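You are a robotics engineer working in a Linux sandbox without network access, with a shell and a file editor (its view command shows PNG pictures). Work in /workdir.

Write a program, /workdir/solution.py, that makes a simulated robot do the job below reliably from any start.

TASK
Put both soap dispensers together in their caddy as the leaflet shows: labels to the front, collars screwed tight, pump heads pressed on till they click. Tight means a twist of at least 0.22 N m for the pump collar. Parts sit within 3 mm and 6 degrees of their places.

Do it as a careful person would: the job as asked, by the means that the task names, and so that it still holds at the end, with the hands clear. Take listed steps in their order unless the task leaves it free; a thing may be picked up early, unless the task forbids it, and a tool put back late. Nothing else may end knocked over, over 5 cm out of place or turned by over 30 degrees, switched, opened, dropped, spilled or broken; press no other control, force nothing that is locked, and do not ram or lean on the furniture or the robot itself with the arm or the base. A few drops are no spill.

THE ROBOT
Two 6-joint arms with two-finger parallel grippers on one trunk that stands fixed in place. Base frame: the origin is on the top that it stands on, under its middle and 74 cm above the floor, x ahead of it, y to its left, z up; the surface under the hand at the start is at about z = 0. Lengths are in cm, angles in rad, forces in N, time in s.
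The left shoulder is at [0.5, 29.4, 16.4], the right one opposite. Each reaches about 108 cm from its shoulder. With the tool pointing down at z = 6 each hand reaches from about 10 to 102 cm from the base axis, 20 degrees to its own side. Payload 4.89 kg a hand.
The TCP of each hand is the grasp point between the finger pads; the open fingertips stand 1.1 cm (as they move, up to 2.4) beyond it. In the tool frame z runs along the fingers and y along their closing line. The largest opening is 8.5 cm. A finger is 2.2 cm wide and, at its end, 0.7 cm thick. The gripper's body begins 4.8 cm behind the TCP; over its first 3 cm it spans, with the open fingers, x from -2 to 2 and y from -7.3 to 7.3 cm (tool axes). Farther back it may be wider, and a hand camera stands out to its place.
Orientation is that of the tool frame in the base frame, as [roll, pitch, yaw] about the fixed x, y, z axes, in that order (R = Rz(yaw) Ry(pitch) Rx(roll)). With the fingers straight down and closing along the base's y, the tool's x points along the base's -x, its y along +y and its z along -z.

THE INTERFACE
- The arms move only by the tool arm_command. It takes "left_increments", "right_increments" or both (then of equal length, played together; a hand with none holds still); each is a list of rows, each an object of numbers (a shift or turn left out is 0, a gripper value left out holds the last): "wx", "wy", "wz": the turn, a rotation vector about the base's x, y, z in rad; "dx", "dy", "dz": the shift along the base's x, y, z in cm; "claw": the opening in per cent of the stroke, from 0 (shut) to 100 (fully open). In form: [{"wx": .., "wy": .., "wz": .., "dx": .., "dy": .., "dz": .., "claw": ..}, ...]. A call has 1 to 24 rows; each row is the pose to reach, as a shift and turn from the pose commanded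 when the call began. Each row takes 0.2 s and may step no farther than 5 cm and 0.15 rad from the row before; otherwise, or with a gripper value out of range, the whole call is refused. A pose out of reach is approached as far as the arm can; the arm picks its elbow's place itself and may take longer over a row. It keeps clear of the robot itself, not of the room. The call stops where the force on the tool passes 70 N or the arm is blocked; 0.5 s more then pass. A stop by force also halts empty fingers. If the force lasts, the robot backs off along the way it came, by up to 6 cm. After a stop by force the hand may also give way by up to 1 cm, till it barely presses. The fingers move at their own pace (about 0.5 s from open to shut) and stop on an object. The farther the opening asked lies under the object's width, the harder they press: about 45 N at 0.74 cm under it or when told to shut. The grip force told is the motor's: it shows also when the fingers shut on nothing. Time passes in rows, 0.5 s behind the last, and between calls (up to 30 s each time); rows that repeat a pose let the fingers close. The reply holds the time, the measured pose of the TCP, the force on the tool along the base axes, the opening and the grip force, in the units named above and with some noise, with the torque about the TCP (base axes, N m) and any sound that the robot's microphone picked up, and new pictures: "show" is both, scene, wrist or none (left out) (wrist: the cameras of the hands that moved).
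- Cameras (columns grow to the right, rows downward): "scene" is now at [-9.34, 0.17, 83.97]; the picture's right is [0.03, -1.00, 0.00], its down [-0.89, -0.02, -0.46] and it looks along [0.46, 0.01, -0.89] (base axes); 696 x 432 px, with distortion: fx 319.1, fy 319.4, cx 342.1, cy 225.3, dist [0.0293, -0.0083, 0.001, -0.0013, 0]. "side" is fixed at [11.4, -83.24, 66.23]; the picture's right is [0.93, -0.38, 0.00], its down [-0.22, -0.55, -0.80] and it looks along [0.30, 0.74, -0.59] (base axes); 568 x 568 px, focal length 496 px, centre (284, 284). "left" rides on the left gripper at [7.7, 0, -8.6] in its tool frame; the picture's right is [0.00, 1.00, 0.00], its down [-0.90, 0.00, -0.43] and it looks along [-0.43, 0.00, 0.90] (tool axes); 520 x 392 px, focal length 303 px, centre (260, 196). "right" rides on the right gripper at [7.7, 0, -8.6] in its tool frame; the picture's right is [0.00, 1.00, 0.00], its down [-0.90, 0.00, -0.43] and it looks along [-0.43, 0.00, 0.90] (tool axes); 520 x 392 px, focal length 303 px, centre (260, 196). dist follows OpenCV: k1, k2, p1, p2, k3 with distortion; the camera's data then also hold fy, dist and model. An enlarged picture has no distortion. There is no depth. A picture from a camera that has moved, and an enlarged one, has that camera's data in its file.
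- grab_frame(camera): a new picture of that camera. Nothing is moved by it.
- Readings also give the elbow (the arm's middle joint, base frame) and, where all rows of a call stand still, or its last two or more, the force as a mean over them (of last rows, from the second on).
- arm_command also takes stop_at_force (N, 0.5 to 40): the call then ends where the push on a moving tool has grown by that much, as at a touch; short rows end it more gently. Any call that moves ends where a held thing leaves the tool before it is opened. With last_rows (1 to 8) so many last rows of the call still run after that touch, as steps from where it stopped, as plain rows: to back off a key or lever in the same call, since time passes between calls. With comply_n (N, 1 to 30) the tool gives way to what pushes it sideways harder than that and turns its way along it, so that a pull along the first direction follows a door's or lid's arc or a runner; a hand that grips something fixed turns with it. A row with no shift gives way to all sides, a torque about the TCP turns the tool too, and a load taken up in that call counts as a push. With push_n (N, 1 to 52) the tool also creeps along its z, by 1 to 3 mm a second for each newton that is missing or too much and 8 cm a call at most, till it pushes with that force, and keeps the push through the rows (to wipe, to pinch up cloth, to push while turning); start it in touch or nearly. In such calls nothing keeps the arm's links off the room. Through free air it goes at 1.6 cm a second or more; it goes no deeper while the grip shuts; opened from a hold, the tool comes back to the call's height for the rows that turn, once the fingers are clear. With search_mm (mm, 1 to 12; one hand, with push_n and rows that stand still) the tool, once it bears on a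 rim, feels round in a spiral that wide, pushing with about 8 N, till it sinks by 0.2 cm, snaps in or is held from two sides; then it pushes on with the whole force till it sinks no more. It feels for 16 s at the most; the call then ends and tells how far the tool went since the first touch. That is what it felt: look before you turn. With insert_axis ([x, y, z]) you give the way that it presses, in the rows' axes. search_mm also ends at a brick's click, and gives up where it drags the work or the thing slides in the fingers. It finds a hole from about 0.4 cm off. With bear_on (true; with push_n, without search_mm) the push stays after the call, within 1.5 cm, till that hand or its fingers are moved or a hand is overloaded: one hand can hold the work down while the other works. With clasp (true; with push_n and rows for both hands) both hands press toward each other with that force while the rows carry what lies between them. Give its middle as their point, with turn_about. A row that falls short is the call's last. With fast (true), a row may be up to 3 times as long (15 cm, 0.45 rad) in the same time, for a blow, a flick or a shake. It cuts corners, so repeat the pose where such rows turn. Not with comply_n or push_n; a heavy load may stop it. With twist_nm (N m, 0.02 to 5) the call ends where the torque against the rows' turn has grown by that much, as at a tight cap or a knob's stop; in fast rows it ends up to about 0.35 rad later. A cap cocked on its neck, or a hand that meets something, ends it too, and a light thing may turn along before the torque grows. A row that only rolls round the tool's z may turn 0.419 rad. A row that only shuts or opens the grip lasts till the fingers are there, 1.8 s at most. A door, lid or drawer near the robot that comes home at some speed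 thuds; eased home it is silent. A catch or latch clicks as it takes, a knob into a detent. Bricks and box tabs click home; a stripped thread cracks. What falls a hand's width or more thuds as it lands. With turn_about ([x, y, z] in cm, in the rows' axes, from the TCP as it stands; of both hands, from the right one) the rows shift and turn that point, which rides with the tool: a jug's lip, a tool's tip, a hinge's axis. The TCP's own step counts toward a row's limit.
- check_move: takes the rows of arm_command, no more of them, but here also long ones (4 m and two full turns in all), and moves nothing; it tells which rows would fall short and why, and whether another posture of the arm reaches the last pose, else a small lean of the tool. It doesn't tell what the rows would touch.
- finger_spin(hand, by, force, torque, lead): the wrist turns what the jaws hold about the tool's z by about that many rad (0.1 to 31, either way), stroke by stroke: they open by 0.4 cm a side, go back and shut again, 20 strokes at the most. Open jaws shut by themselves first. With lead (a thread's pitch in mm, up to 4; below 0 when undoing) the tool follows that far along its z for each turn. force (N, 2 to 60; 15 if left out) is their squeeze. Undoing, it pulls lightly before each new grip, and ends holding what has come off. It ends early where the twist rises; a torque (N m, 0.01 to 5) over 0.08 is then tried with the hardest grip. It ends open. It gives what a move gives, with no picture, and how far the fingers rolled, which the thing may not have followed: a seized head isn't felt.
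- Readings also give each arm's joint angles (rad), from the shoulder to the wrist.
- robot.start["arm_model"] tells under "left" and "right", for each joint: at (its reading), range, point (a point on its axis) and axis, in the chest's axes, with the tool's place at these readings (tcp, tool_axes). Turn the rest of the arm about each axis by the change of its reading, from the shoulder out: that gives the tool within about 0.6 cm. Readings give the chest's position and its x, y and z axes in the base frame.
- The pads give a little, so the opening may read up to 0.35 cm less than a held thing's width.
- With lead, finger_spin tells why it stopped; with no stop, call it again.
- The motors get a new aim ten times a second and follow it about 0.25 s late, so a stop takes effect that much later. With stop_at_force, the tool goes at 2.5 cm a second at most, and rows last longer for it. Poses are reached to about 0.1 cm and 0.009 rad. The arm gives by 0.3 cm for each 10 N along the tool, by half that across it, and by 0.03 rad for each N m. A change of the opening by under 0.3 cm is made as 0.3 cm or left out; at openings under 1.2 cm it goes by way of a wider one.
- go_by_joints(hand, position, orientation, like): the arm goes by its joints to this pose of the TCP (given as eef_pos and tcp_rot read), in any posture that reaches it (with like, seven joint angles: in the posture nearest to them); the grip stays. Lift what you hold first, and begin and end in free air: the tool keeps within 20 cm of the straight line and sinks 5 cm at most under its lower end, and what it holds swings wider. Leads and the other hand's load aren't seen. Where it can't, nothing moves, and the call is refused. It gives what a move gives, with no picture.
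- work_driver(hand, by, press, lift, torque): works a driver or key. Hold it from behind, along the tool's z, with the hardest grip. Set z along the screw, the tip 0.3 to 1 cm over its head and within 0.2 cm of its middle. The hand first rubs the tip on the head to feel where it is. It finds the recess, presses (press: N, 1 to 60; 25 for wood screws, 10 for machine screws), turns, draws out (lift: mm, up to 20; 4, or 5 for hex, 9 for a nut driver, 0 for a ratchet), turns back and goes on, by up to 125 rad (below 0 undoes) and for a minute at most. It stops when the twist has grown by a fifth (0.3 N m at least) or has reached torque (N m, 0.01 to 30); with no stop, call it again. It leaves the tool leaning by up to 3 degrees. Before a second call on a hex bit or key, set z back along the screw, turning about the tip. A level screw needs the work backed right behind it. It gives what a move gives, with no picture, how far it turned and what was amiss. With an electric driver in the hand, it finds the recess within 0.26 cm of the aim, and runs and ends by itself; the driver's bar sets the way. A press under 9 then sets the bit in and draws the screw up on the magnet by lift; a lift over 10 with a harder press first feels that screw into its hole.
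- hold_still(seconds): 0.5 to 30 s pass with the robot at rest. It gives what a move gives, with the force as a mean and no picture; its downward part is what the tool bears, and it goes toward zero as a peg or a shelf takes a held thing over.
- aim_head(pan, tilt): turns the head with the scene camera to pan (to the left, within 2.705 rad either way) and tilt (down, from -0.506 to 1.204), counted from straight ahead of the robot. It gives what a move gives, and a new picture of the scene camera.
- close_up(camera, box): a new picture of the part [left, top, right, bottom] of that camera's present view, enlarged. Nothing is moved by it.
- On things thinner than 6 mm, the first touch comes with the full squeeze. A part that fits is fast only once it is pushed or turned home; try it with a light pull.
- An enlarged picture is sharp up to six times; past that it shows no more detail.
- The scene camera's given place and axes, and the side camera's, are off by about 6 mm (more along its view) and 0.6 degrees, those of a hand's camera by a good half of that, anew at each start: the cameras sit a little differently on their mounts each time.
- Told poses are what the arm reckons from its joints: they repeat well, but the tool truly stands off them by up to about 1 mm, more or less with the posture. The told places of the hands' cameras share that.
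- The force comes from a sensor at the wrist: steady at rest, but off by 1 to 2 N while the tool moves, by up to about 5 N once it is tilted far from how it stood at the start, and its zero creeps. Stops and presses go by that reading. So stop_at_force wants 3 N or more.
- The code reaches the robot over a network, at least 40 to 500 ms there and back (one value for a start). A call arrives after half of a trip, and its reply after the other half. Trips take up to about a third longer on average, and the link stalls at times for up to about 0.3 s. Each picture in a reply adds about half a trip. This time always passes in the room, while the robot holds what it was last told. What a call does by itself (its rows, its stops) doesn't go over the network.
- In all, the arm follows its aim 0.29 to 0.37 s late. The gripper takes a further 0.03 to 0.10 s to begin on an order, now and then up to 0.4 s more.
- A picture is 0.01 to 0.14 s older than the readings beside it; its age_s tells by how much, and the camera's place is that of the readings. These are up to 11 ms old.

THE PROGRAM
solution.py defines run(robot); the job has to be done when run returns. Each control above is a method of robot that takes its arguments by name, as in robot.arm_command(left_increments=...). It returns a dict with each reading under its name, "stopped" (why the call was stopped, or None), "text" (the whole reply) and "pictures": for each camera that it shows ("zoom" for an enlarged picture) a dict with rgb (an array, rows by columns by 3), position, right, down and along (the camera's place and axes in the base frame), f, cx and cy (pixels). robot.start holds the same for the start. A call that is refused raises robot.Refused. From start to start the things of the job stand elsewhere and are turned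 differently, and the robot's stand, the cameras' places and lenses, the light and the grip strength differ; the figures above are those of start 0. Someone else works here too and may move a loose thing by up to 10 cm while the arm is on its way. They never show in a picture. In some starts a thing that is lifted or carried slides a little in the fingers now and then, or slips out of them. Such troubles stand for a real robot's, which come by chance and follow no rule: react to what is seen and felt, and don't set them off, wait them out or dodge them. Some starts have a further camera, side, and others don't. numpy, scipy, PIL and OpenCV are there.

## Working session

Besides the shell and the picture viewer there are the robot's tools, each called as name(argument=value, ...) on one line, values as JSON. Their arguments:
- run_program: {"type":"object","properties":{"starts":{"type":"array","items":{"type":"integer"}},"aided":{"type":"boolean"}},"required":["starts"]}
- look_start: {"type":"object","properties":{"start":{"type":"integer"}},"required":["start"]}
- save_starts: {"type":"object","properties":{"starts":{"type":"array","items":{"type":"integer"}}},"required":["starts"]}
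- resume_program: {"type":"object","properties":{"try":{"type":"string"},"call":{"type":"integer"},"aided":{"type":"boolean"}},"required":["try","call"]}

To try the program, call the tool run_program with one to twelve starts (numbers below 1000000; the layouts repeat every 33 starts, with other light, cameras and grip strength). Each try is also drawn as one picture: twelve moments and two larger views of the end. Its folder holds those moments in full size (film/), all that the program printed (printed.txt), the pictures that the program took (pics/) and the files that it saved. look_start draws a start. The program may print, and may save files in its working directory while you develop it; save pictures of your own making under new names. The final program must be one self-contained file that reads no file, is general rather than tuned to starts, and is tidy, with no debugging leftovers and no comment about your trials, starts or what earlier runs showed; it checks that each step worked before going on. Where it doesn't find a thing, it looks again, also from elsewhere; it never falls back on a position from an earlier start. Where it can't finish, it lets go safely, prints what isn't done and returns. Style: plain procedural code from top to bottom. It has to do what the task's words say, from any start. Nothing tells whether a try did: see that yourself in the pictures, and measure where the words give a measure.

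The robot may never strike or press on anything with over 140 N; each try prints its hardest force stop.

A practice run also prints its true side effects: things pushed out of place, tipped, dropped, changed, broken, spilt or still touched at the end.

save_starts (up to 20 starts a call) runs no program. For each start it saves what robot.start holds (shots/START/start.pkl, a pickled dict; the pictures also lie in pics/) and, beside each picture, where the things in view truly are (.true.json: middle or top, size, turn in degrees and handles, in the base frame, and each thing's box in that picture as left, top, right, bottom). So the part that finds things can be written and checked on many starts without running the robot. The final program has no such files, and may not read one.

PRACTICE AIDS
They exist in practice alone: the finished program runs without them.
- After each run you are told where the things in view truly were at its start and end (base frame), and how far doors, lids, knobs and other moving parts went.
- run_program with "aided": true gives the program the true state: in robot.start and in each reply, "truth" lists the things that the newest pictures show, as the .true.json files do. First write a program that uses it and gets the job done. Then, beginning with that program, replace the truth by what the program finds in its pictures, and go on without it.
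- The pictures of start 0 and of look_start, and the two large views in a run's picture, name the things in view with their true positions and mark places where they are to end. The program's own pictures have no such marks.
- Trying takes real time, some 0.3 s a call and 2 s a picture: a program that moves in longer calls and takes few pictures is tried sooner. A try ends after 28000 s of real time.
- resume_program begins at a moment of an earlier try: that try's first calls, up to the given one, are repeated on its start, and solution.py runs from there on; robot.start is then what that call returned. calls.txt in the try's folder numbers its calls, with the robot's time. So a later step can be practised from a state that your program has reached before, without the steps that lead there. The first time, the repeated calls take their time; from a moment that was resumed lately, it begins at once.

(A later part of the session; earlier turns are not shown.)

run_program(starts=[374,365,369,373,376,378,381,383,386,390,393,394], aided=true)

```text
start 374: the program ran to its end; ended at 842 s after 375 calls; force stops 0; side effects: none; picture: runs/035_start374/film.png
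truly, at the start (base frame, cm): soap caddy middle [32.4, 18.2, 1.8], turned -88.0 degrees; hand soap bottle middle [32.4, 32.2, 6.4], turned 44.0 degrees; neck seal middle [21.4, 32.8, 0.4], turned -36.0 degrees; pump insert middle [42.4, -0.4, 8.1], turned -89.0 degrees; stem sleeve middle [24.4, 19.1, 0.6], turned -3.0 degrees; dish soap bottle middle [20.4, 45.0, 5.7], turned -12.0 degrees; neck seal middle [38.0, 62.3, 0.4], turned 167.0 degrees; pump insert middle [42.6, -9.4, 8.1], turned -89.0 degrees; stem sleeve middle [19.1, 17.0, 0.6], turned -111.0 degrees; pump collar middle [25.5, 0.9, 2.0], turned -3.0 degrees; pump head middle [34.9, -0.7, 2.1], turned -22.0 degrees; pump collar middle [27.2, -13.2, 2.0], turned -89.0 degrees; pump head middle [33.8, -9.5, 2.1], turned -89.0 degrees; bottle board middle [35.0, 44.0, 0.7], turned -90.0 degrees; pump board middle [35.0, -5.0, 5.7], turned -89.0 degrees; leaflet middle [60.7, 20.1, 13.3], turned -100.0 degrees
truly, at the end (base frame, cm): soap caddy middle [32.4, 18.2, 1.8], turned -88.0 degrees; hand soap bottle middle [32.3, 22.8, 6.5], turned -91.0 degrees; neck seal middle [32.3, 22.8, 11.9], turned -53.0 degrees; pump insert middle [32.3, 22.8, 9.0], turned -73.0 degrees; stem sleeve middle [32.2, 22.8, 13.4], turned -7.0 degrees; dish soap bottle middle [32.6, 13.6, 6.5], turned -91.0 degrees; neck seal middle [32.5, 13.6, 11.9], turned 82.0 degrees; pump insert middle [32.5, 13.6, 9.0], turned -87.0 degrees; stem sleeve middle [32.6, 13.6, 13.4], turned -104.0 degrees; pump collar middle [32.6, 13.6, 11.8], turned -14.0 degrees; pump head middle [31.2, 13.5, 15.7], turned -89.0 degrees; pump collar middle [32.3, 22.8, 11.8], turned -74.0 degrees; pump head middle [30.9, 22.8, 15.7], turned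 -89.0 degrees; napkin middle [37.2, -33.3, 2.7], its own corners [[41.1, -33.1, 0.6], [45.0, -39.4, 2.5], [28.7, -46.2, 0.7], [29.4, -21.4, 4.4]], 36% lying open; linen basket middle [37.0, -35.5, 3.3], turned -90.0 degrees; bottle board middle [35.0, 44.0, 0.7], turned -90.0 degrees

start 365: the program ran to its end; ended at 810 s after 407 calls; force stops 0; side effects: none; picture: runs/035_start365/film.png
truly, at the start (base frame, cm): soap caddy middle [34.0, 10.0, 1.8], turned -90.0 degrees; hand soap bottle middle [40.4, 50.9, 6.1], turned 62.0 degrees; neck seal middle [20.1, 31.5, 0.4], turned 143.0 degrees; pump insert middle [43.5, -10.5, 8.1], turned -90.0 degrees; stem sleeve middle [24.6, 5.2, 0.6], turned -50.0 degrees; dish soap bottle middle [21.3, 19.1, 5.7], turned 124.0 degrees; neck seal middle [44.1, 6.8, 0.4], turned 46.0 degrees; pump insert middle [43.5, -19.5, 8.1], turned -90.0 degrees; stem sleeve middle [20.8, 3.8, 0.6], turned 32.0 degrees; pump collar middle [28.0, -7.0, 2.0], turned -90.0 degrees; pump head middle [34.6, -10.5, 2.1], turned -90.0 degrees; pump collar middle [29.3, -24.4, 2.0], turned 6.0 degrees; pump head middle [34.6, -19.5, 2.1], turned -90.0 degrees; leaflet middle [60.8, 7.6, 13.3], turned -81.0 degrees; bottle board middle [34.6, 36.6, 0.7], turned -86.0 degrees; pump board middle [36.0, -15.0, 5.7], turned -90.0 degrees
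truly, at the end (base frame, cm): soap caddy middle [34.0, 10.0, 1.8], turned -91.0 degrees; hand soap bottle middle [34.1, 14.6, 6.5], turned -93.0 degrees; neck seal middle [33.9, 5.4, 11.9], turned 114.0 degrees; pump insert middle [34.1, 14.6, 9.0], turned -78.0 degrees; stem sleeve middle [34.2, 14.6, 13.4], turned -45.0 degrees; dish soap bottle middle [34.0, 5.4, 6.5], turned -92.0 degrees; neck seal middle [34.2, 14.6, 11.9], turned 57.0 degrees; pump insert middle [34.0, 5.4, 9.0], turned -68.0 degrees; stem sleeve middle [34.0, 5.4, 13.4], turned 19.0 degrees; pump collar middle [34.0, 5.4, 11.8], turned -112.0 degrees; pump head middle [32.6, 5.4, 15.7], turned -92.0 degrees; pump collar middle [34.1, 14.6, 11.8], turned 18.0 degrees; pump head middle [32.8, 14.6, 15.6], turned -92.0 degrees; napkin middle [37.2, -43.3, 2.7], its own corners [[41.1, -43.1, 0.6], [45.0, -49.4, 2.5], [28.7, -56.2, 0.7], [29.4, -31.4, 4.4]], 36% lying open; linen basket middle [37.0, -45.5, 3.3], turned -90.0 degrees; bottle board middle [34.6, 36.6, 0.7], turned -86.0 degrees
494 s: the fingers met something on their way to the collar
501 s: the collar is not where it was seen

start 369: the program ran to its end; ended at 767 s after 409 calls; force stops 0; side effects: none; picture: runs/035_start369/film.png
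truly, at the start (base frame, cm): soap caddy middle [35.1, 19.9, 1.8], turned -89.0 degrees; hand soap bottle middle [24.6, 15.8, 5.7], turned 69.0 degrees; neck seal middle [45.8, 52.2, 0.9], turned -143.0 degrees; pump insert middle [41.3, 0.9, 8.1], turned -89.0 degrees; stem sleeve middle [25.8, -8.4, 1.6], turned -72.0 degrees; dish soap bottle middle [36.9, 52.6, 6.7], turned 31.0 degrees; neck seal middle [18.4, 24.0, 0.4], turned -68.0 degrees; pump insert middle [41.5, -8.1, 8.1], turned -89.0 degrees; stem sleeve middle [37.7, 3.9, 1.6], turned -67.0 degrees; pump collar middle [25.7, 4.1, 2.0], turned -89.0 degrees; pump head middle [32.4, 0.7, 2.1], turned -89.0 degrees; pump collar middle [25.2, -12.9, 2.0], turned 171.0 degrees; pump head middle [32.6, -8.3, 2.1], turned -89.0 degrees; leaflet middle [57.3, 20.7, 13.3], turned -89.0 degrees; bottle board middle [35.0, 44.0, 0.7], turned -90.0 degrees; pump board middle [33.9, -3.8, 5.7], turned -89.0 degrees
truly, at the end (base frame, cm): soap caddy middle [35.1, 19.9, 1.8], turned -89.0 degrees; hand soap bottle middle [35.1, 24.5, 6.5], turned -91.0 degrees; neck seal middle [35.2, 15.3, 11.9], turned 165.0 degrees; pump insert middle [35.1, 24.5, 9.0], turned -68.0 degrees; stem sleeve middle [35.2, 24.5, 13.4], turned -62.0 degrees; dish soap bottle middle [35.2, 15.3, 6.5], turned -92.0 degrees; neck seal middle [35.1, 24.5, 11.9], turned -91.0 degrees; pump insert middle [35.2, 15.3, 9.0], turned -82.0 degrees; stem sleeve middle [35.2, 15.3, 13.4], turned 62.0 degrees; pump collar middle [35.1, 24.5, 11.8], turned -76.0 degrees; pump head middle [33.9, 15.3, 15.7], turned -90.0 degrees; pump collar middle [35.2, 15.3, 11.8], turned 179.0 degrees; pump head middle [33.8, 24.5, 15.7], turned -91.0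 degrees; napkin middle [37.2, -33.3, 2.7], its own corners [[41.1, -33.1, 0.6], [45.0, -39.4, 2.5], [28.7, -46.2, 0.7], [29.4, -21.4, 4.4]], 36% lying open; linen basket middle [37.0, -35.5, 3.3], turned -90.0 degrees; bottle board middle [35.0, 44.0, 0.7], turned -90.0 degrees

start 373: the program ran to its end; ended at 910 s after 471 calls; force stops 0; side effects: none; picture: runs/035_start373/film.png
truly, at the start (base frame, cm): soap caddy middle [28.5, -4.4, 1.8], turned -79.0 degrees; hand soap bottle middle [15.4, 17.7, 5.7], turned -144.0 degrees; neck seal middle [29.1, 22.4, 1.4], turned -69.0 degrees; pump insert middle [38.5, -25.5, 8.1], turned -90.0 degrees; stem sleeve middle [39.5, -15.0, 0.6], turned 7.0 degrees; dish soap bottle middle [32.2, 14.3, 6.7], turned -120.0 degrees; neck seal middle [26.0, 37.9, 0.4], turned -98.0 degrees; pump insert middle [38.5, -34.5, 8.1], turned -90.0 degrees; stem sleeve middle [15.8, -13.2, 0.6], turned 83.0 degrees; pump collar middle [22.3, -20.5, 2.0], turned -100.0 degrees; pump head middle [29.7, -25.5, 2.1], turned -90.0 degrees; pump collar middle [23.0, -38.0, 2.0], turned -90.0 degrees; pump head middle [29.7, -34.5, 2.1], turned -90.0 degrees; leaflet middle [53.7, -7.4, 13.3], turned -92.0 degrees; napkin middle [32.3, -58.3, 2.7], its own corners [[36.1, -58.1, 0.6], [40.0, -64.4, 2.5], [23.7, -71.2, 0.7], [24.4, -46.4, 4.4]], 36% lying open; linen basket middle [32.0, -60.5, 3.3], turned -90.0 degrees
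truly, at the end (base frame, cm): soap caddy middle [28.5, -4.4, 1.8], turned -79.0 degrees; hand soap bottle middle [27.6, 0.1, 6.5], turned -81.0 degrees; neck seal middle [29.4, -8.9, 11.9], turned -109.0 degrees; pump insert middle [29.4, -8.9, 9.0], turned -79.0 degrees; stem sleeve middle [27.6, 0.1, 13.4], turned 32.0 degrees; dish soap bottle middle [29.4, -8.9, 6.5], turned -81.0 degrees; neck seal middle [27.6, 0.1, 11.9], turned 173.0 degrees; pump insert middle [27.6, 0.1, 9.0], turned -27.0 degrees; stem sleeve middle [29.4, -8.9, 13.4], turned 74.0 degrees; pump collar middle [27.6, 0.1, 11.8], turned -93.0 degrees; pump head middle [28.1, -9.2, 15.7], turned -79.0 degrees; pump collar middle [29.4, -8.9, 11.8], turned -94.0 degrees; pump head middle [26.3, -0.1, 15.6], turned -79.0 degrees; napkin middle [32.3, -58.3, 2.7], its own corners [[36.1, -58.1, 0.6], [40.0, -64.4, 2.5], [23.7, -71.2, 0.7], [24.4, -46.4, 4.4]], 36% lying open; linen basket middle [32.0, -60.5, 3.3], turned -90.0 degrees; pump board middle [31.0, -30.0, 5.7], turned -90.0 degrees
268 s: the seal does not go onto its seat
329 s: the seal does not go onto its seat

start 376: the program ran to its end; ended at 764 s after 385 calls; force stops 0; side effects: none; picture: runs/035_start376/film.png
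truly, at the start (base frame, cm): soap caddy middle [33.4, 14.5, 1.8], turned -100.0 degrees; hand soap bottle middle [40.0, 53.5, 5.7], turned -80.0 degrees; neck seal middle [38.1, 31.6, 1.4], turned -53.0 degrees; pump insert middle [43.5, -5.5, 8.1], turned -90.0 degrees; stem sleeve middle [34.4, -23.2, 0.6], turned -115.0 degrees; dish soap bottle middle [18.8, 37.7, 6.1], turned 141.0 degrees; neck seal middle [27.9, 38.5, 1.4], turned 24.0 degrees; pump insert middle [43.5, -14.5, 8.1], turned -90.0 degrees; stem sleeve middle [24.6, 24.3, 0.6], turned -100.0 degrees; pump collar middle [28.0, -2.0, 2.0], turned -90.0 degrees; pump head middle [34.7, -5.5, 2.1], turned -90.0 degrees; pump collar middle [28.0, -18.0, 2.0], turned -90.0 degrees; pump head middle [34.7, -14.5, 2.1], turned -90.0 degrees; leaflet middle [58.6, 12.5, 13.3], turned -91.0 degrees; pump board middle [36.0, -10.0, 5.7], turned -90.0 degrees; bottle board middle [32.6, 39.9, 0.7], turned -88.0 degrees
truly, at the end (base frame, cm): soap caddy middle [33.5, 14.5, 1.8], turned -102.0 degrees; hand soap bottle middle [34.5, 19.1, 6.5], turned -103.0 degrees; neck seal middle [32.6, 10.0, 11.9], turned -99.0 degrees; pump insert middle [34.5, 19.0, 9.0], turned -77.0 degrees; stem sleeve middle [34.5, 19.1, 13.4], turned -74.0 degrees; dish soap bottle middle [32.6, 10.1, 6.5], turned -103.0 degrees; neck seal middle [34.5, 19.1, 11.9], turned 16.0 degrees; pump insert middle [32.6, 10.1, 9.0], turned -67.0 degrees; stem sleeve middle [32.7, 10.1, 13.4], turned -116.0 degrees; pump collar middle [34.5, 19.1, 11.8], turned -96.0 degrees; pump head middle [33.2, 19.3, 15.7], turned -103.0 degrees; pump collar middle [32.6, 10.1, 11.8], turned -89.0 degrees; pump head middle [31.3, 10.3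, 15.7], turned -102.0 degrees; napkin middle [37.3, -38.3, 2.7], its own corners [[41.1, -38.1, 0.6], [45.0, -44.4, 2.5], [28.7, -51.2, 0.7], [29.4, -26.4, 4.4]], 36% lying open; linen basket middle [37.0, -40.5, 3.3], turned -90.0 degrees

start 378: the program ran to its end; ended at 809 s after 396 calls; force stops 0; side effects: none; picture: runs/035_start378/film.png
truly, at the start (base frame, cm): soap caddy middle [36.9, 4.2, 1.8], turned -106.0 degrees; hand soap bottle middle [22.3, 24.6, 5.7], turned 97.0 degrees; neck seal middle [26.2, 9.9, 0.4], turned 68.0 degrees; pump insert middle [43.1, -15.3, 8.1], turned -89.0 degrees; stem sleeve middle [26.0, 5.8, 0.6], turned -7.0 degrees; dish soap bottle middle [38.6, 29.2, 6.7], turned 30.0 degrees; neck seal middle [49.5, 30.3, 0.4], turned 81.0 degrees; pump insert middle [43.2, -24.3, 8.1], turned -89.0 degrees; stem sleeve middle [39.5, -9.7, 1.6], turned -136.0 degrees; pump collar middle [27.6, -12.0, 2.0], turned -89.0 degrees; pump head middle [34.2, -15.4, 2.1], turned -89.0 degrees; pump collar middle [27.8, -28.0, 2.0], turned -89.0 degrees; pump head middle [34.4, -24.4, 2.1], turned -89.0 degrees; leaflet middle [58.5, 5.5, 13.3], turned -93.0 degrees; pump board middle [35.7, -19.9, 5.7], turned -89.0 degrees; bottle board middle [35.5, 27.4, 0.7], turned -88.0 degrees
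truly, at the end (base frame, cm): soap caddy middle [36.9, 4.2, 1.8], turned -106.0 degrees; hand soap bottle middle [38.1, 8.6, 6.5], turned -108.0 degrees; neck seal middle [35.7, -0.3, 11.9], turned 74.0 degrees; pump insert middle [35.7, -0.3, 9.0], turned -69.0 degrees; stem sleeve middle [38.2, 8.6, 13.4], turned -9.0 degrees; dish soap bottle middle [35.7, -0.3, 6.5], turned -104.0 degrees; neck seal middle [38.2, 8.6, 11.9], turned 49.0 degrees; pump insert middle [38.2, 8.6, 9.0], turned -65.0 degrees; stem sleeve middle [35.7, -0.3, 13.4], turned -123.0 degrees; pump collar middle [35.7, -0.3, 11.8], turned -105.0 degrees; pump head middle [36.9, 9.0, 15.7], turned -107.0 degrees; pump collar middle [38.1, 8.6, 11.8], turned -62.0 degrees; pump head middle [34.5, 0.1, 15.7], turned -107.0 degrees; napkin middle [37.2, -48.3, 2.7], its own corners [[41.1, -48.1, 0.6], [45.0, -54.4, 2.5], [28.7, -61.2, 0.7], [29.4, -36.4, 4.4]], 36% lying open; linen basket middle [37.0, -50.5, 3.3], turned -90.0 degrees
654 s: the sleeve is not where it was seen

start 381: the program ran to its end; ended at 299 s after 190 calls; force stops 0; side effects: none; picture: runs/035_start381/film.png
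truly, at the start (base frame, cm): soap caddy middle [33.7, -0.4, 1.8], turned -74.0 degrees; hand soap bottle middle [37.2, 16.1, 6.7], turned -163.0 degrees; neck seal middle [19.1, 14.1, 0.4], turned 163.0 degrees; pump insert middle [43.5, -20.5, 8.1], turned -90.0 degrees; stem sleeve middle [35.0, -35.0, 1.6], turned -154.0 degrees; dish soap bottle middle [25.9, 20.2, 6.7], turned -23.0 degrees; neck seal middle [60.3, 26.1, 0.4], turned 98.0 degrees; pump insert middle [43.5, -29.5, 8.1], turned -90.0 degrees; stem sleeve middle [21.4, 6.9, 0.6], turned 100.0 degrees; pump collar middle [28.0, -17.0, 2.0], turned -90.0 degrees; pump head middle [34.7, -20.5, 2.1], turned -90.0 degrees; pump collar middle [28.0, -33.0, 2.0], turned -90.0 degrees; pump head middle [34.7, -29.5, 2.1], turned -90.0 degrees; leaflet middle [58.9, -0.4, 13.3], turned -87.0 degrees; bottle board middle [35.0, 24.0, 0.7], turned -90.0 degrees; pump board middle [36.0, -25.0, 5.7], turned -90.0 degrees
truly, at the end (base frame, cm): soap caddy middle [33.7, -0.4, 1.8], turned -74.0 degrees; hand soap bottle middle [32.4, 4.0, 6.5], turned -74.0 degrees; neck seal middle [32.4, 4.1, 11.9], turned 148.0 degrees; pump insert middle [43.5, -20.5, 8.1], turned -90.0 degrees; stem sleeve middle [35.0, -35.0, 1.6], turned -154.0 degrees; dish soap bottle middle [34.9, -4.8, 6.5], turned -74.0 degrees; neck seal middle [60.3, 26.1, 0.4], turned 98.0 degrees; pump insert middle [43.5, -29.5, 8.1], turned -90.0 degrees; stem sleeve middle [21.4, 6.9, 0.6], turned 100.0 degrees; pump collar middle [28.0, -17.0, 2.0], turned -90.0 degrees; pump head middle [34.7, -20.5, 2.1], turned -90.0 degrees; pump collar middle [28.0, -33.0, 2.0], turned -90.0 degrees; pump head middle [34.7, -29.5, 2.1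], turned -90.0 degrees; bottle board middle [35.0, 24.0, 0.7], turned -90.0 degrees; leaflet middle [58.9, -0.4, 13.3], turned -87.0 degrees; pump board middle [36.0, -25.0, 5.7], turned -90.0 degrees
216 s: the seal is not where it was seen
275 s: the seal is not where it was seen
284 s: the seal is not where it was seen
299 s: the seal is not where it was seen

start 383: the program ran to its end; ended at 860 s after 385 calls; force stops 0; side effects: none; picture: runs/035_start383/film.png
truly, at the start (base frame, cm): soap caddy middle [36.3, 15.5, 1.8], turned -104.0 degrees; hand soap bottle middle [19.4, 29.2, 5.7], turned 171.0 degrees; neck seal middle [43.9, 34.7, 1.4], turned 78.0 degrees; pump insert middle [42.4, -5.7, 8.1], turned -92.0 degrees; stem sleeve middle [39.0, -0.4, 1.6], turned -19.0 degrees; dish soap bottle middle [38.3, 47.4, 6.7], turned 39.0 degrees; neck seal middle [38.4, 36.5, 1.4], turned 154.0 degrees; pump insert middle [42.1, -14.7, 8.1], turned -92.0 degrees; stem sleeve middle [27.0, -6.5, 1.6], turned 150.0 degrees; pump collar middle [27.0, -1.7, 2.0], turned -92.0 degrees; pump head middle [33.6, -5.4, 2.1], turned -92.0 degrees; pump collar middle [24.5, -19.3, 2.0], turned -125.0 degrees; pump head middle [33.3, -14.4, 2.1], turned -92.0 degrees; leaflet middle [58.5, 14.4, 13.3], turned -93.0 degrees; pump board middle [34.8, -10.0, 5.7], turned -92.0 degrees; napkin middle [37.2, -38.3, 2.7], its own corners [[41.1, -38.1, 0.6], [45.0, -44.4, 2.5], [28.7, -51.2, 0.7], [29.4, -26.4, 4.4]], 36% lying open
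truly, at the end (base frame, cm): soap caddy middle [36.3, 15.5, 1.8], turned -104.0 degrees; hand soap bottle middle [37.5, 19.9, 6.5], turned -106.0 degrees; neck seal middle [35.2, 11.0, 11.9], turned 44.0 degrees; pump insert middle [37.5, 19.9, 9.0], turned -73.0 degrees; stem sleeve middle [37.5, 19.8, 13.4], turned 5.0 degrees; dish soap bottle middle [35.2, 11.0, 6.5], turned -106.0 degrees; neck seal middle [37.5, 19.9, 11.9], turned 120.0 degrees; pump insert middle [35.2, 11.0, 9.0], turned -77.0 degrees; stem sleeve middle [35.2, 10.9, 13.4], turned 158.0 degrees; pump collar middle [35.2, 11.0, 11.8], turned -104.0 degrees; pump head middle [36.2, 20.3, 15.6], turned -106.0 degrees; pump collar middle [37.5, 19.9, 11.8], turned -123.0 degrees; pump head middle [33.9, 11.4, 15.7], turned -105.0 degrees; napkin middle [37.2, -38.3, 2.7], its own corners [[41.1, -38.1, 0.6], [45.0, -44.4, 2.5], [28.7, -51.2, 0.7], [29.4, -26.4, 4.4]], 36% lying open; linen basket middle [37.0, -40.5, 3.3], turned -90.0 degrees; bottle board middle [35.0, 38.8, 0.7], turned -88.0 degrees

start 386: the program ran to its end; ended at 805 s after 389 calls; force stops 0; side effects: none; picture: runs/035_start386/film.png
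truly, at the start (base frame, cm): soap caddy middle [34.5, 10.0, 1.8], turned -89.0 degrees; hand soap bottle middle [21.3, 42.1, 5.7], turned -3.0 degrees; neck seal middle [47.1, 40.2, 0.4], turned 140.0 degrees; pump insert middle [43.2, -9.9, 8.1], turned -92.0 degrees; stem sleeve middle [12.9, -0.8, 0.6], turned 178.0 degrees; dish soap bottle middle [38.8, 26.5, 6.7], turned 38.0 degrees; neck seal middle [43.6, 13.4, 0.4], turned -150.0 degrees; pump insert middle [42.8, -18.9, 8.1], turned -92.0 degrees; stem sleeve middle [25.8, 18.5, 0.6], turned -27.0 degrees; pump collar middle [27.8, -5.8, 2.0], turned -92.0 degrees; pump head middle [36.4, -10.1, 2.1], turned 125.0 degrees; pump collar middle [27.2, -21.8, 2.0], turned -92.0 degrees; pump head middle [34.0, -18.6, 2.1], turned -92.0 degrees; leaflet middle [58.7, 8.3, 13.3], turned -89.0 degrees; pump board middle [35.5, -14.1, 5.7], turned -92.0 degrees; bottle board middle [34.1, 33.8, 0.7], turned -91.0 degrees
truly, at the end (base frame, cm): soap caddy middle [34.4, 10.0, 1.8], turned -89.0 degrees; hand soap bottle middle [34.4, 14.6, 6.5], turned -91.0 degrees; neck seal middle [34.6, 5.3, 11.9], turned 96.0 degrees; pump insert middle [34.4, 14.5, 9.0], turned -72.0 degrees; stem sleeve middle [34.4, 14.5, 13.4], turned -165.0 degrees; dish soap bottle middle [34.6, 5.3, 6.5], turned -89.0 degrees; neck seal middle [34.4, 14.5, 11.9], turned -133.0 degrees; pump insert middle [34.6, 5.3, 9.0], turned -65.0 degrees; stem sleeve middle [34.7, 5.3, 13.4], turned -47.0 degrees; pump collar middle [34.6, 5.3, 11.8], turned -104.0 degrees; pump head middle [33.1, 14.5, 15.7], turned -90.0 degrees; pump collar middle [34.4, 14.6, 11.8], turned -80.0 degrees; pump head middle [33.3, 5.3, 15.7], turned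 -92.0 degrees; napkin middle [37.2, -43.3, 2.7], its own corners [[41.1, -43.1, 0.6], [45.0, -49.4, 2.5], [28.7, -56.2, 0.7], [29.4, -31.4, 4.4]], 36% lying open; linen basket middle [37.0, -45.5, 3.3], turned -90.0 degrees; bottle board middle [34.1, 33.8, 0.7], turned -91.0 degrees

start 390: the program ran to its end; ended at 920 s after 390 calls; force stops 0; side effects: none; picture: runs/035_start390/film.png
truly, at the start (base frame, cm): soap caddy middle [31.8, 17.6, 1.8], turned -99.0 degrees; hand soap bottle middle [29.8, 34.4, 6.7], turned 28.0 degrees; neck seal middle [26.5, 46.9, 1.4], turned -162.0 degrees; pump insert middle [43.5, -0.5, 8.1], turned -90.0 degrees; stem sleeve middle [51.1, -6.9, 0.6], turned -73.0 degrees; dish soap bottle middle [18.7, 31.2, 5.7], turned -129.0 degrees; neck seal middle [21.6, 16.6, 0.4], turned -146.0 degrees; pump insert middle [43.5, -9.5, 8.1], turned -90.0 degrees; stem sleeve middle [41.0, 5.1, 1.6], turned -64.0 degrees; pump collar middle [28.0, 3.0, 2.0], turned -90.0 degrees; pump head middle [37.4, -1.1, 2.1], turned 162.0 degrees; pump collar middle [28.0, -13.0, 2.0], turned -90.0 degrees; pump head middle [34.6, -9.5, 2.1], turned -90.0 degrees; bottle board middle [35.0, 44.0, 0.7], turned -90.0 degrees; pump board middle [36.0, -5.0, 5.7], turned -90.0 degrees; leaflet middle [58.7, 19.3, 13.3], turned -86.0 degrees
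truly, at the end (base frame, cm): soap caddy middle [31.8, 17.6, 1.8], turned -99.0 degrees; hand soap bottle middle [32.5, 22.2, 6.5], turned -100.0 degrees; neck seal middle [32.5, 22.1, 11.9], turned 142.0 degrees; pump insert middle [31.0, 13.0, 9.0], turned -89.0 degrees; stem sleeve middle [32.4, 22.1, 13.4], turned -40.0 degrees; dish soap bottle middle [31.1, 13.1, 6.5], turned -101.0 degrees; neck seal middle [31.1, 13.1, 11.9], turned -143.0 degrees; pump insert middle [32.4, 22.1, 9.0], turned -63.0 degrees; stem sleeve middle [31.0, 13.1, 13.4], turned -55.0 degrees; pump collar middle [31.1, 13.1, 11.8], turned -166.0 degrees; pump head middle [29.7, 13.3, 15.7], turned -100.0 degrees; pump collar middle [32.5, 22.2, 11.8], turned 103.0 degrees; pump head middle [31.1, 22.4, 15.6], turned -100.0 degrees; napkin middle [37.2, -33.3, 2.7], its own corners [[41.1, -33.1, 0.6], [45.0, -39.4, 2.5], [28.7, -46.2, 0.7], [29.4, -21.4, 4.4]], 36% lying open; linen basket middle [37.0, -35.5, 3.3], turned -90.0 degrees; bottle board middle [35.0, 44.0, 0.7], turned -90.0 degrees

start 393: the program ran to its end; ended at 777 s after 390 calls; force stops 0; side effects: none; picture: runs/035_start393/film.png
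truly, at the start (base frame, cm): soap caddy middle [36.0, 5.3, 1.8], turned -65.0 degrees; hand soap bottle middle [19.2, 29.1, 5.7], turned 1.0 degrees; neck seal middle [22.9, 11.9, 0.4], turned 150.0 degrees; pump insert middle [43.5, -15.5, 8.1], turned -90.0 degrees; stem sleeve middle [39.7, -28.7, 1.6], turned 56.0 degrees; dish soap bottle middle [44.6, 40.7, 6.3], turned 136.0 degrees; neck seal middle [40.8, 23.1, 1.4], turned 88.0 degrees; pump insert middle [43.5, -24.5, 8.1], turned -90.0 degrees; stem sleeve middle [37.5, -7.8, 0.6], turned 35.0 degrees; pump collar middle [28.0, -12.0, 2.0], turned -90.0 degrees; pump head middle [34.6, -15.5, 2.1], turned -90.0 degrees; pump collar middle [26.9, -29.6, 2.0], turned -64.0 degrees; pump head middle [34.6, -24.5, 2.1], turned -90.0 degrees; leaflet middle [58.7, 5.1, 13.3], turned -88.0 degrees; bottle board middle [35.5, 28.8, 0.7], turned -90.0 degrees; pump board middle [36.0, -20.0, 5.7], turned -90.0 degrees
truly, at the end (base frame, cm): soap caddy middle [35.9, 5.3, 1.8], turned -69.0 degrees; hand soap bottle middle [34.2, 9.6, 6.5], turned -70.0 degrees; neck seal middle [37.6, 1.0, 11.9], turned 153.0 degrees; pump insert middle [37.6, 1.0, 9.0], turned -78.0 degrees; stem sleeve middle [37.6, 1.0, 13.4], turned 92.0 degrees; dish soap bottle middle [37.6, 1.0, 6.5], turned -71.0 degrees; neck seal middle [34.2, 9.6, 11.9], turned 64.0 degrees; pump insert middle [34.2, 9.6, 9.0], turned -51.0 degrees; stem sleeve middle [34.2, 9.7, 13.4], turned 53.0 degrees; pump collar middle [34.2, 9.6, 11.8], turned -90.0 degrees; pump head middle [36.3, 0.6, 15.7], turned -70.0 degrees; pump collar middle [37.6, 1.0, 11.8], turned -42.0 degrees; pump head middle [32.9, 9.2, 15.7], turned -70.0 degrees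; napkin middle [37.2, -48.3, 2.7], its own corners [[41.1, -48.1, 0.6], [45.0, -54.4, 2.5], [28.7, -61.2, 0.7], [29.4, -36.4, 4.4]], 36% lying open; linen basket middle [37.0, -50.5, 3.3], turned -90.0 degrees

start 394: the program ran to its end; ended at 681 s after 364 calls; force stops 0; side effects: none; picture: runs/035_start394/film.png
truly, at the start (base frame, cm): soap caddy middle [33.4, 5.6, 1.8], turned -92.0 degrees; hand soap bottle middle [41.2, 35.5, 6.7], turned -74.0 degrees; neck seal middle [42.5, 12.1, 0.4], turned -40.0 degrees; pump insert middle [42.6, -16.3, 8.1], turned -97.0 degrees; stem sleeve middle [45.8, -1.1, 0.6], turned 96.0 degrees; dish soap bottle middle [20.5, 22.9, 5.7], turned -163.0 degrees; neck seal middle [40.4, 20.3, 1.4], turned 22.0 degrees; pump insert middle [41.6, -25.2, 8.1], turned -97.0 degrees; stem sleeve middle [24.7, -3.2, 0.6], turned 46.0 degrees; pump collar middle [27.6, -11.1, 2.0], turned -97.0 degrees; pump head middle [33.9, -15.3, 2.1], turned -97.0 degrees; pump collar middle [25.8, -27.0, 2.0], turned -97.0 degrees; pump head middle [32.8, -24.2, 2.1], turned -97.0 degrees; leaflet middle [58.4, 5.1, 13.3], turned -89.0 degrees; napkin middle [37.3, -48.3, 2.7], its own corners [[41.1, -48.1, 0.6], [45.0, -54.4, 2.5], [28.7, -61.2, 0.7], [29.4, -36.4, 4.4]], 36% lying open; linen basket middle [37.0, -50.5, 3.3], turned -90.0 degrees
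truly, at the end (base frame, cm): soap caddy middle [33.4, 5.6, 1.8], turned -92.0 degrees; hand soap bottle middle [33.6, 10.2, 6.5], turned -92.0 degrees; neck seal middle [33.3, 1.0, 11.9], turned -64.0 degrees; pump insert middle [33.5, 10.2, 9.0], turned -77.0 degrees; stem sleeve middle [33.3, 1.0, 13.4], turned 74.0 degrees; dish soap bottle middle [33.3, 1.0, 6.5], turned -94.0 degrees; neck seal middle [33.5, 10.2, 11.9], turned 5.0 degrees; pump insert middle [33.3, 1.0, 9.0], turned -78.0 degrees; stem sleeve middle [33.5, 10.1, 13.4], turned 43.0 degrees; pump collar middle [33.3, 1.0, 11.8], turned -112.0 degrees; pump head middle [32.1, 10.2, 15.6], turned -93.0 degrees; pump collar middle [33.6, 10.2, 11.8], turned -64.0 degrees; pump head middle [32.0, 1.1, 15.7], turned -93.0 degrees; napkin middle [37.3, -48.3, 2.7], its own corners [[41.1, -48.1, 0.6], [45.0, -54.4, 2.5], [28.7, -61.2, 0.7], [29.4, -36.4, 4.4]], 36% lying open; linen basket middle [37.0, -50.5, 3.3], turned -90.0 degrees
```

```bash
cd /workdir && ls runs/035_start381 runs/035_start381/d | head -100 && cat runs/035_start381/printed.txt | tail -40
```

```text
runs/035_start381:
calls.txt
d
fail
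film
film.png
k
log.txt
pics
printed.txt
solution.py
st

runs/035_start381/d:
0056_survey0.jpg
0056_survey1.jpg
0056_survey2.jpg
0056_survey3.jpg
0056_survey4.jpg
0056_survey5.jpg
0064_rec_amber.jpg
0067_rec_amber.jpg
0076_grip_amber.jpg
0077_seat_bottle.jpg
0086_home_bottle.jpg
0092_rec_green.jpg
0095_rec_green.jpg
0104_grip_green.jpg
0105_seat_bottle.jpg
0115_home_bottle.jpg
0118_rec_seal.jpg
0127_grip_seal.jpg
0129_seat_seal.jpg
0135_home_seal.jpg
0141_rec_seal.jpg
0166_survey0.jpg
0166_survey1.jpg
0166_survey2.jpg
0166_survey3.jpg
0166_survey4.jpg
0166_survey5.jpg
0166_survey6.jpg
0175_rec_seal.jpg
0182_rec_seal.jpg
0190_rec_seal.jpg
216 s: the seal is not where it was seen
275 s: the seal is not where it was seen
284 s: the seal is not where it was seen
299 s: the seal is not where it was seen
```

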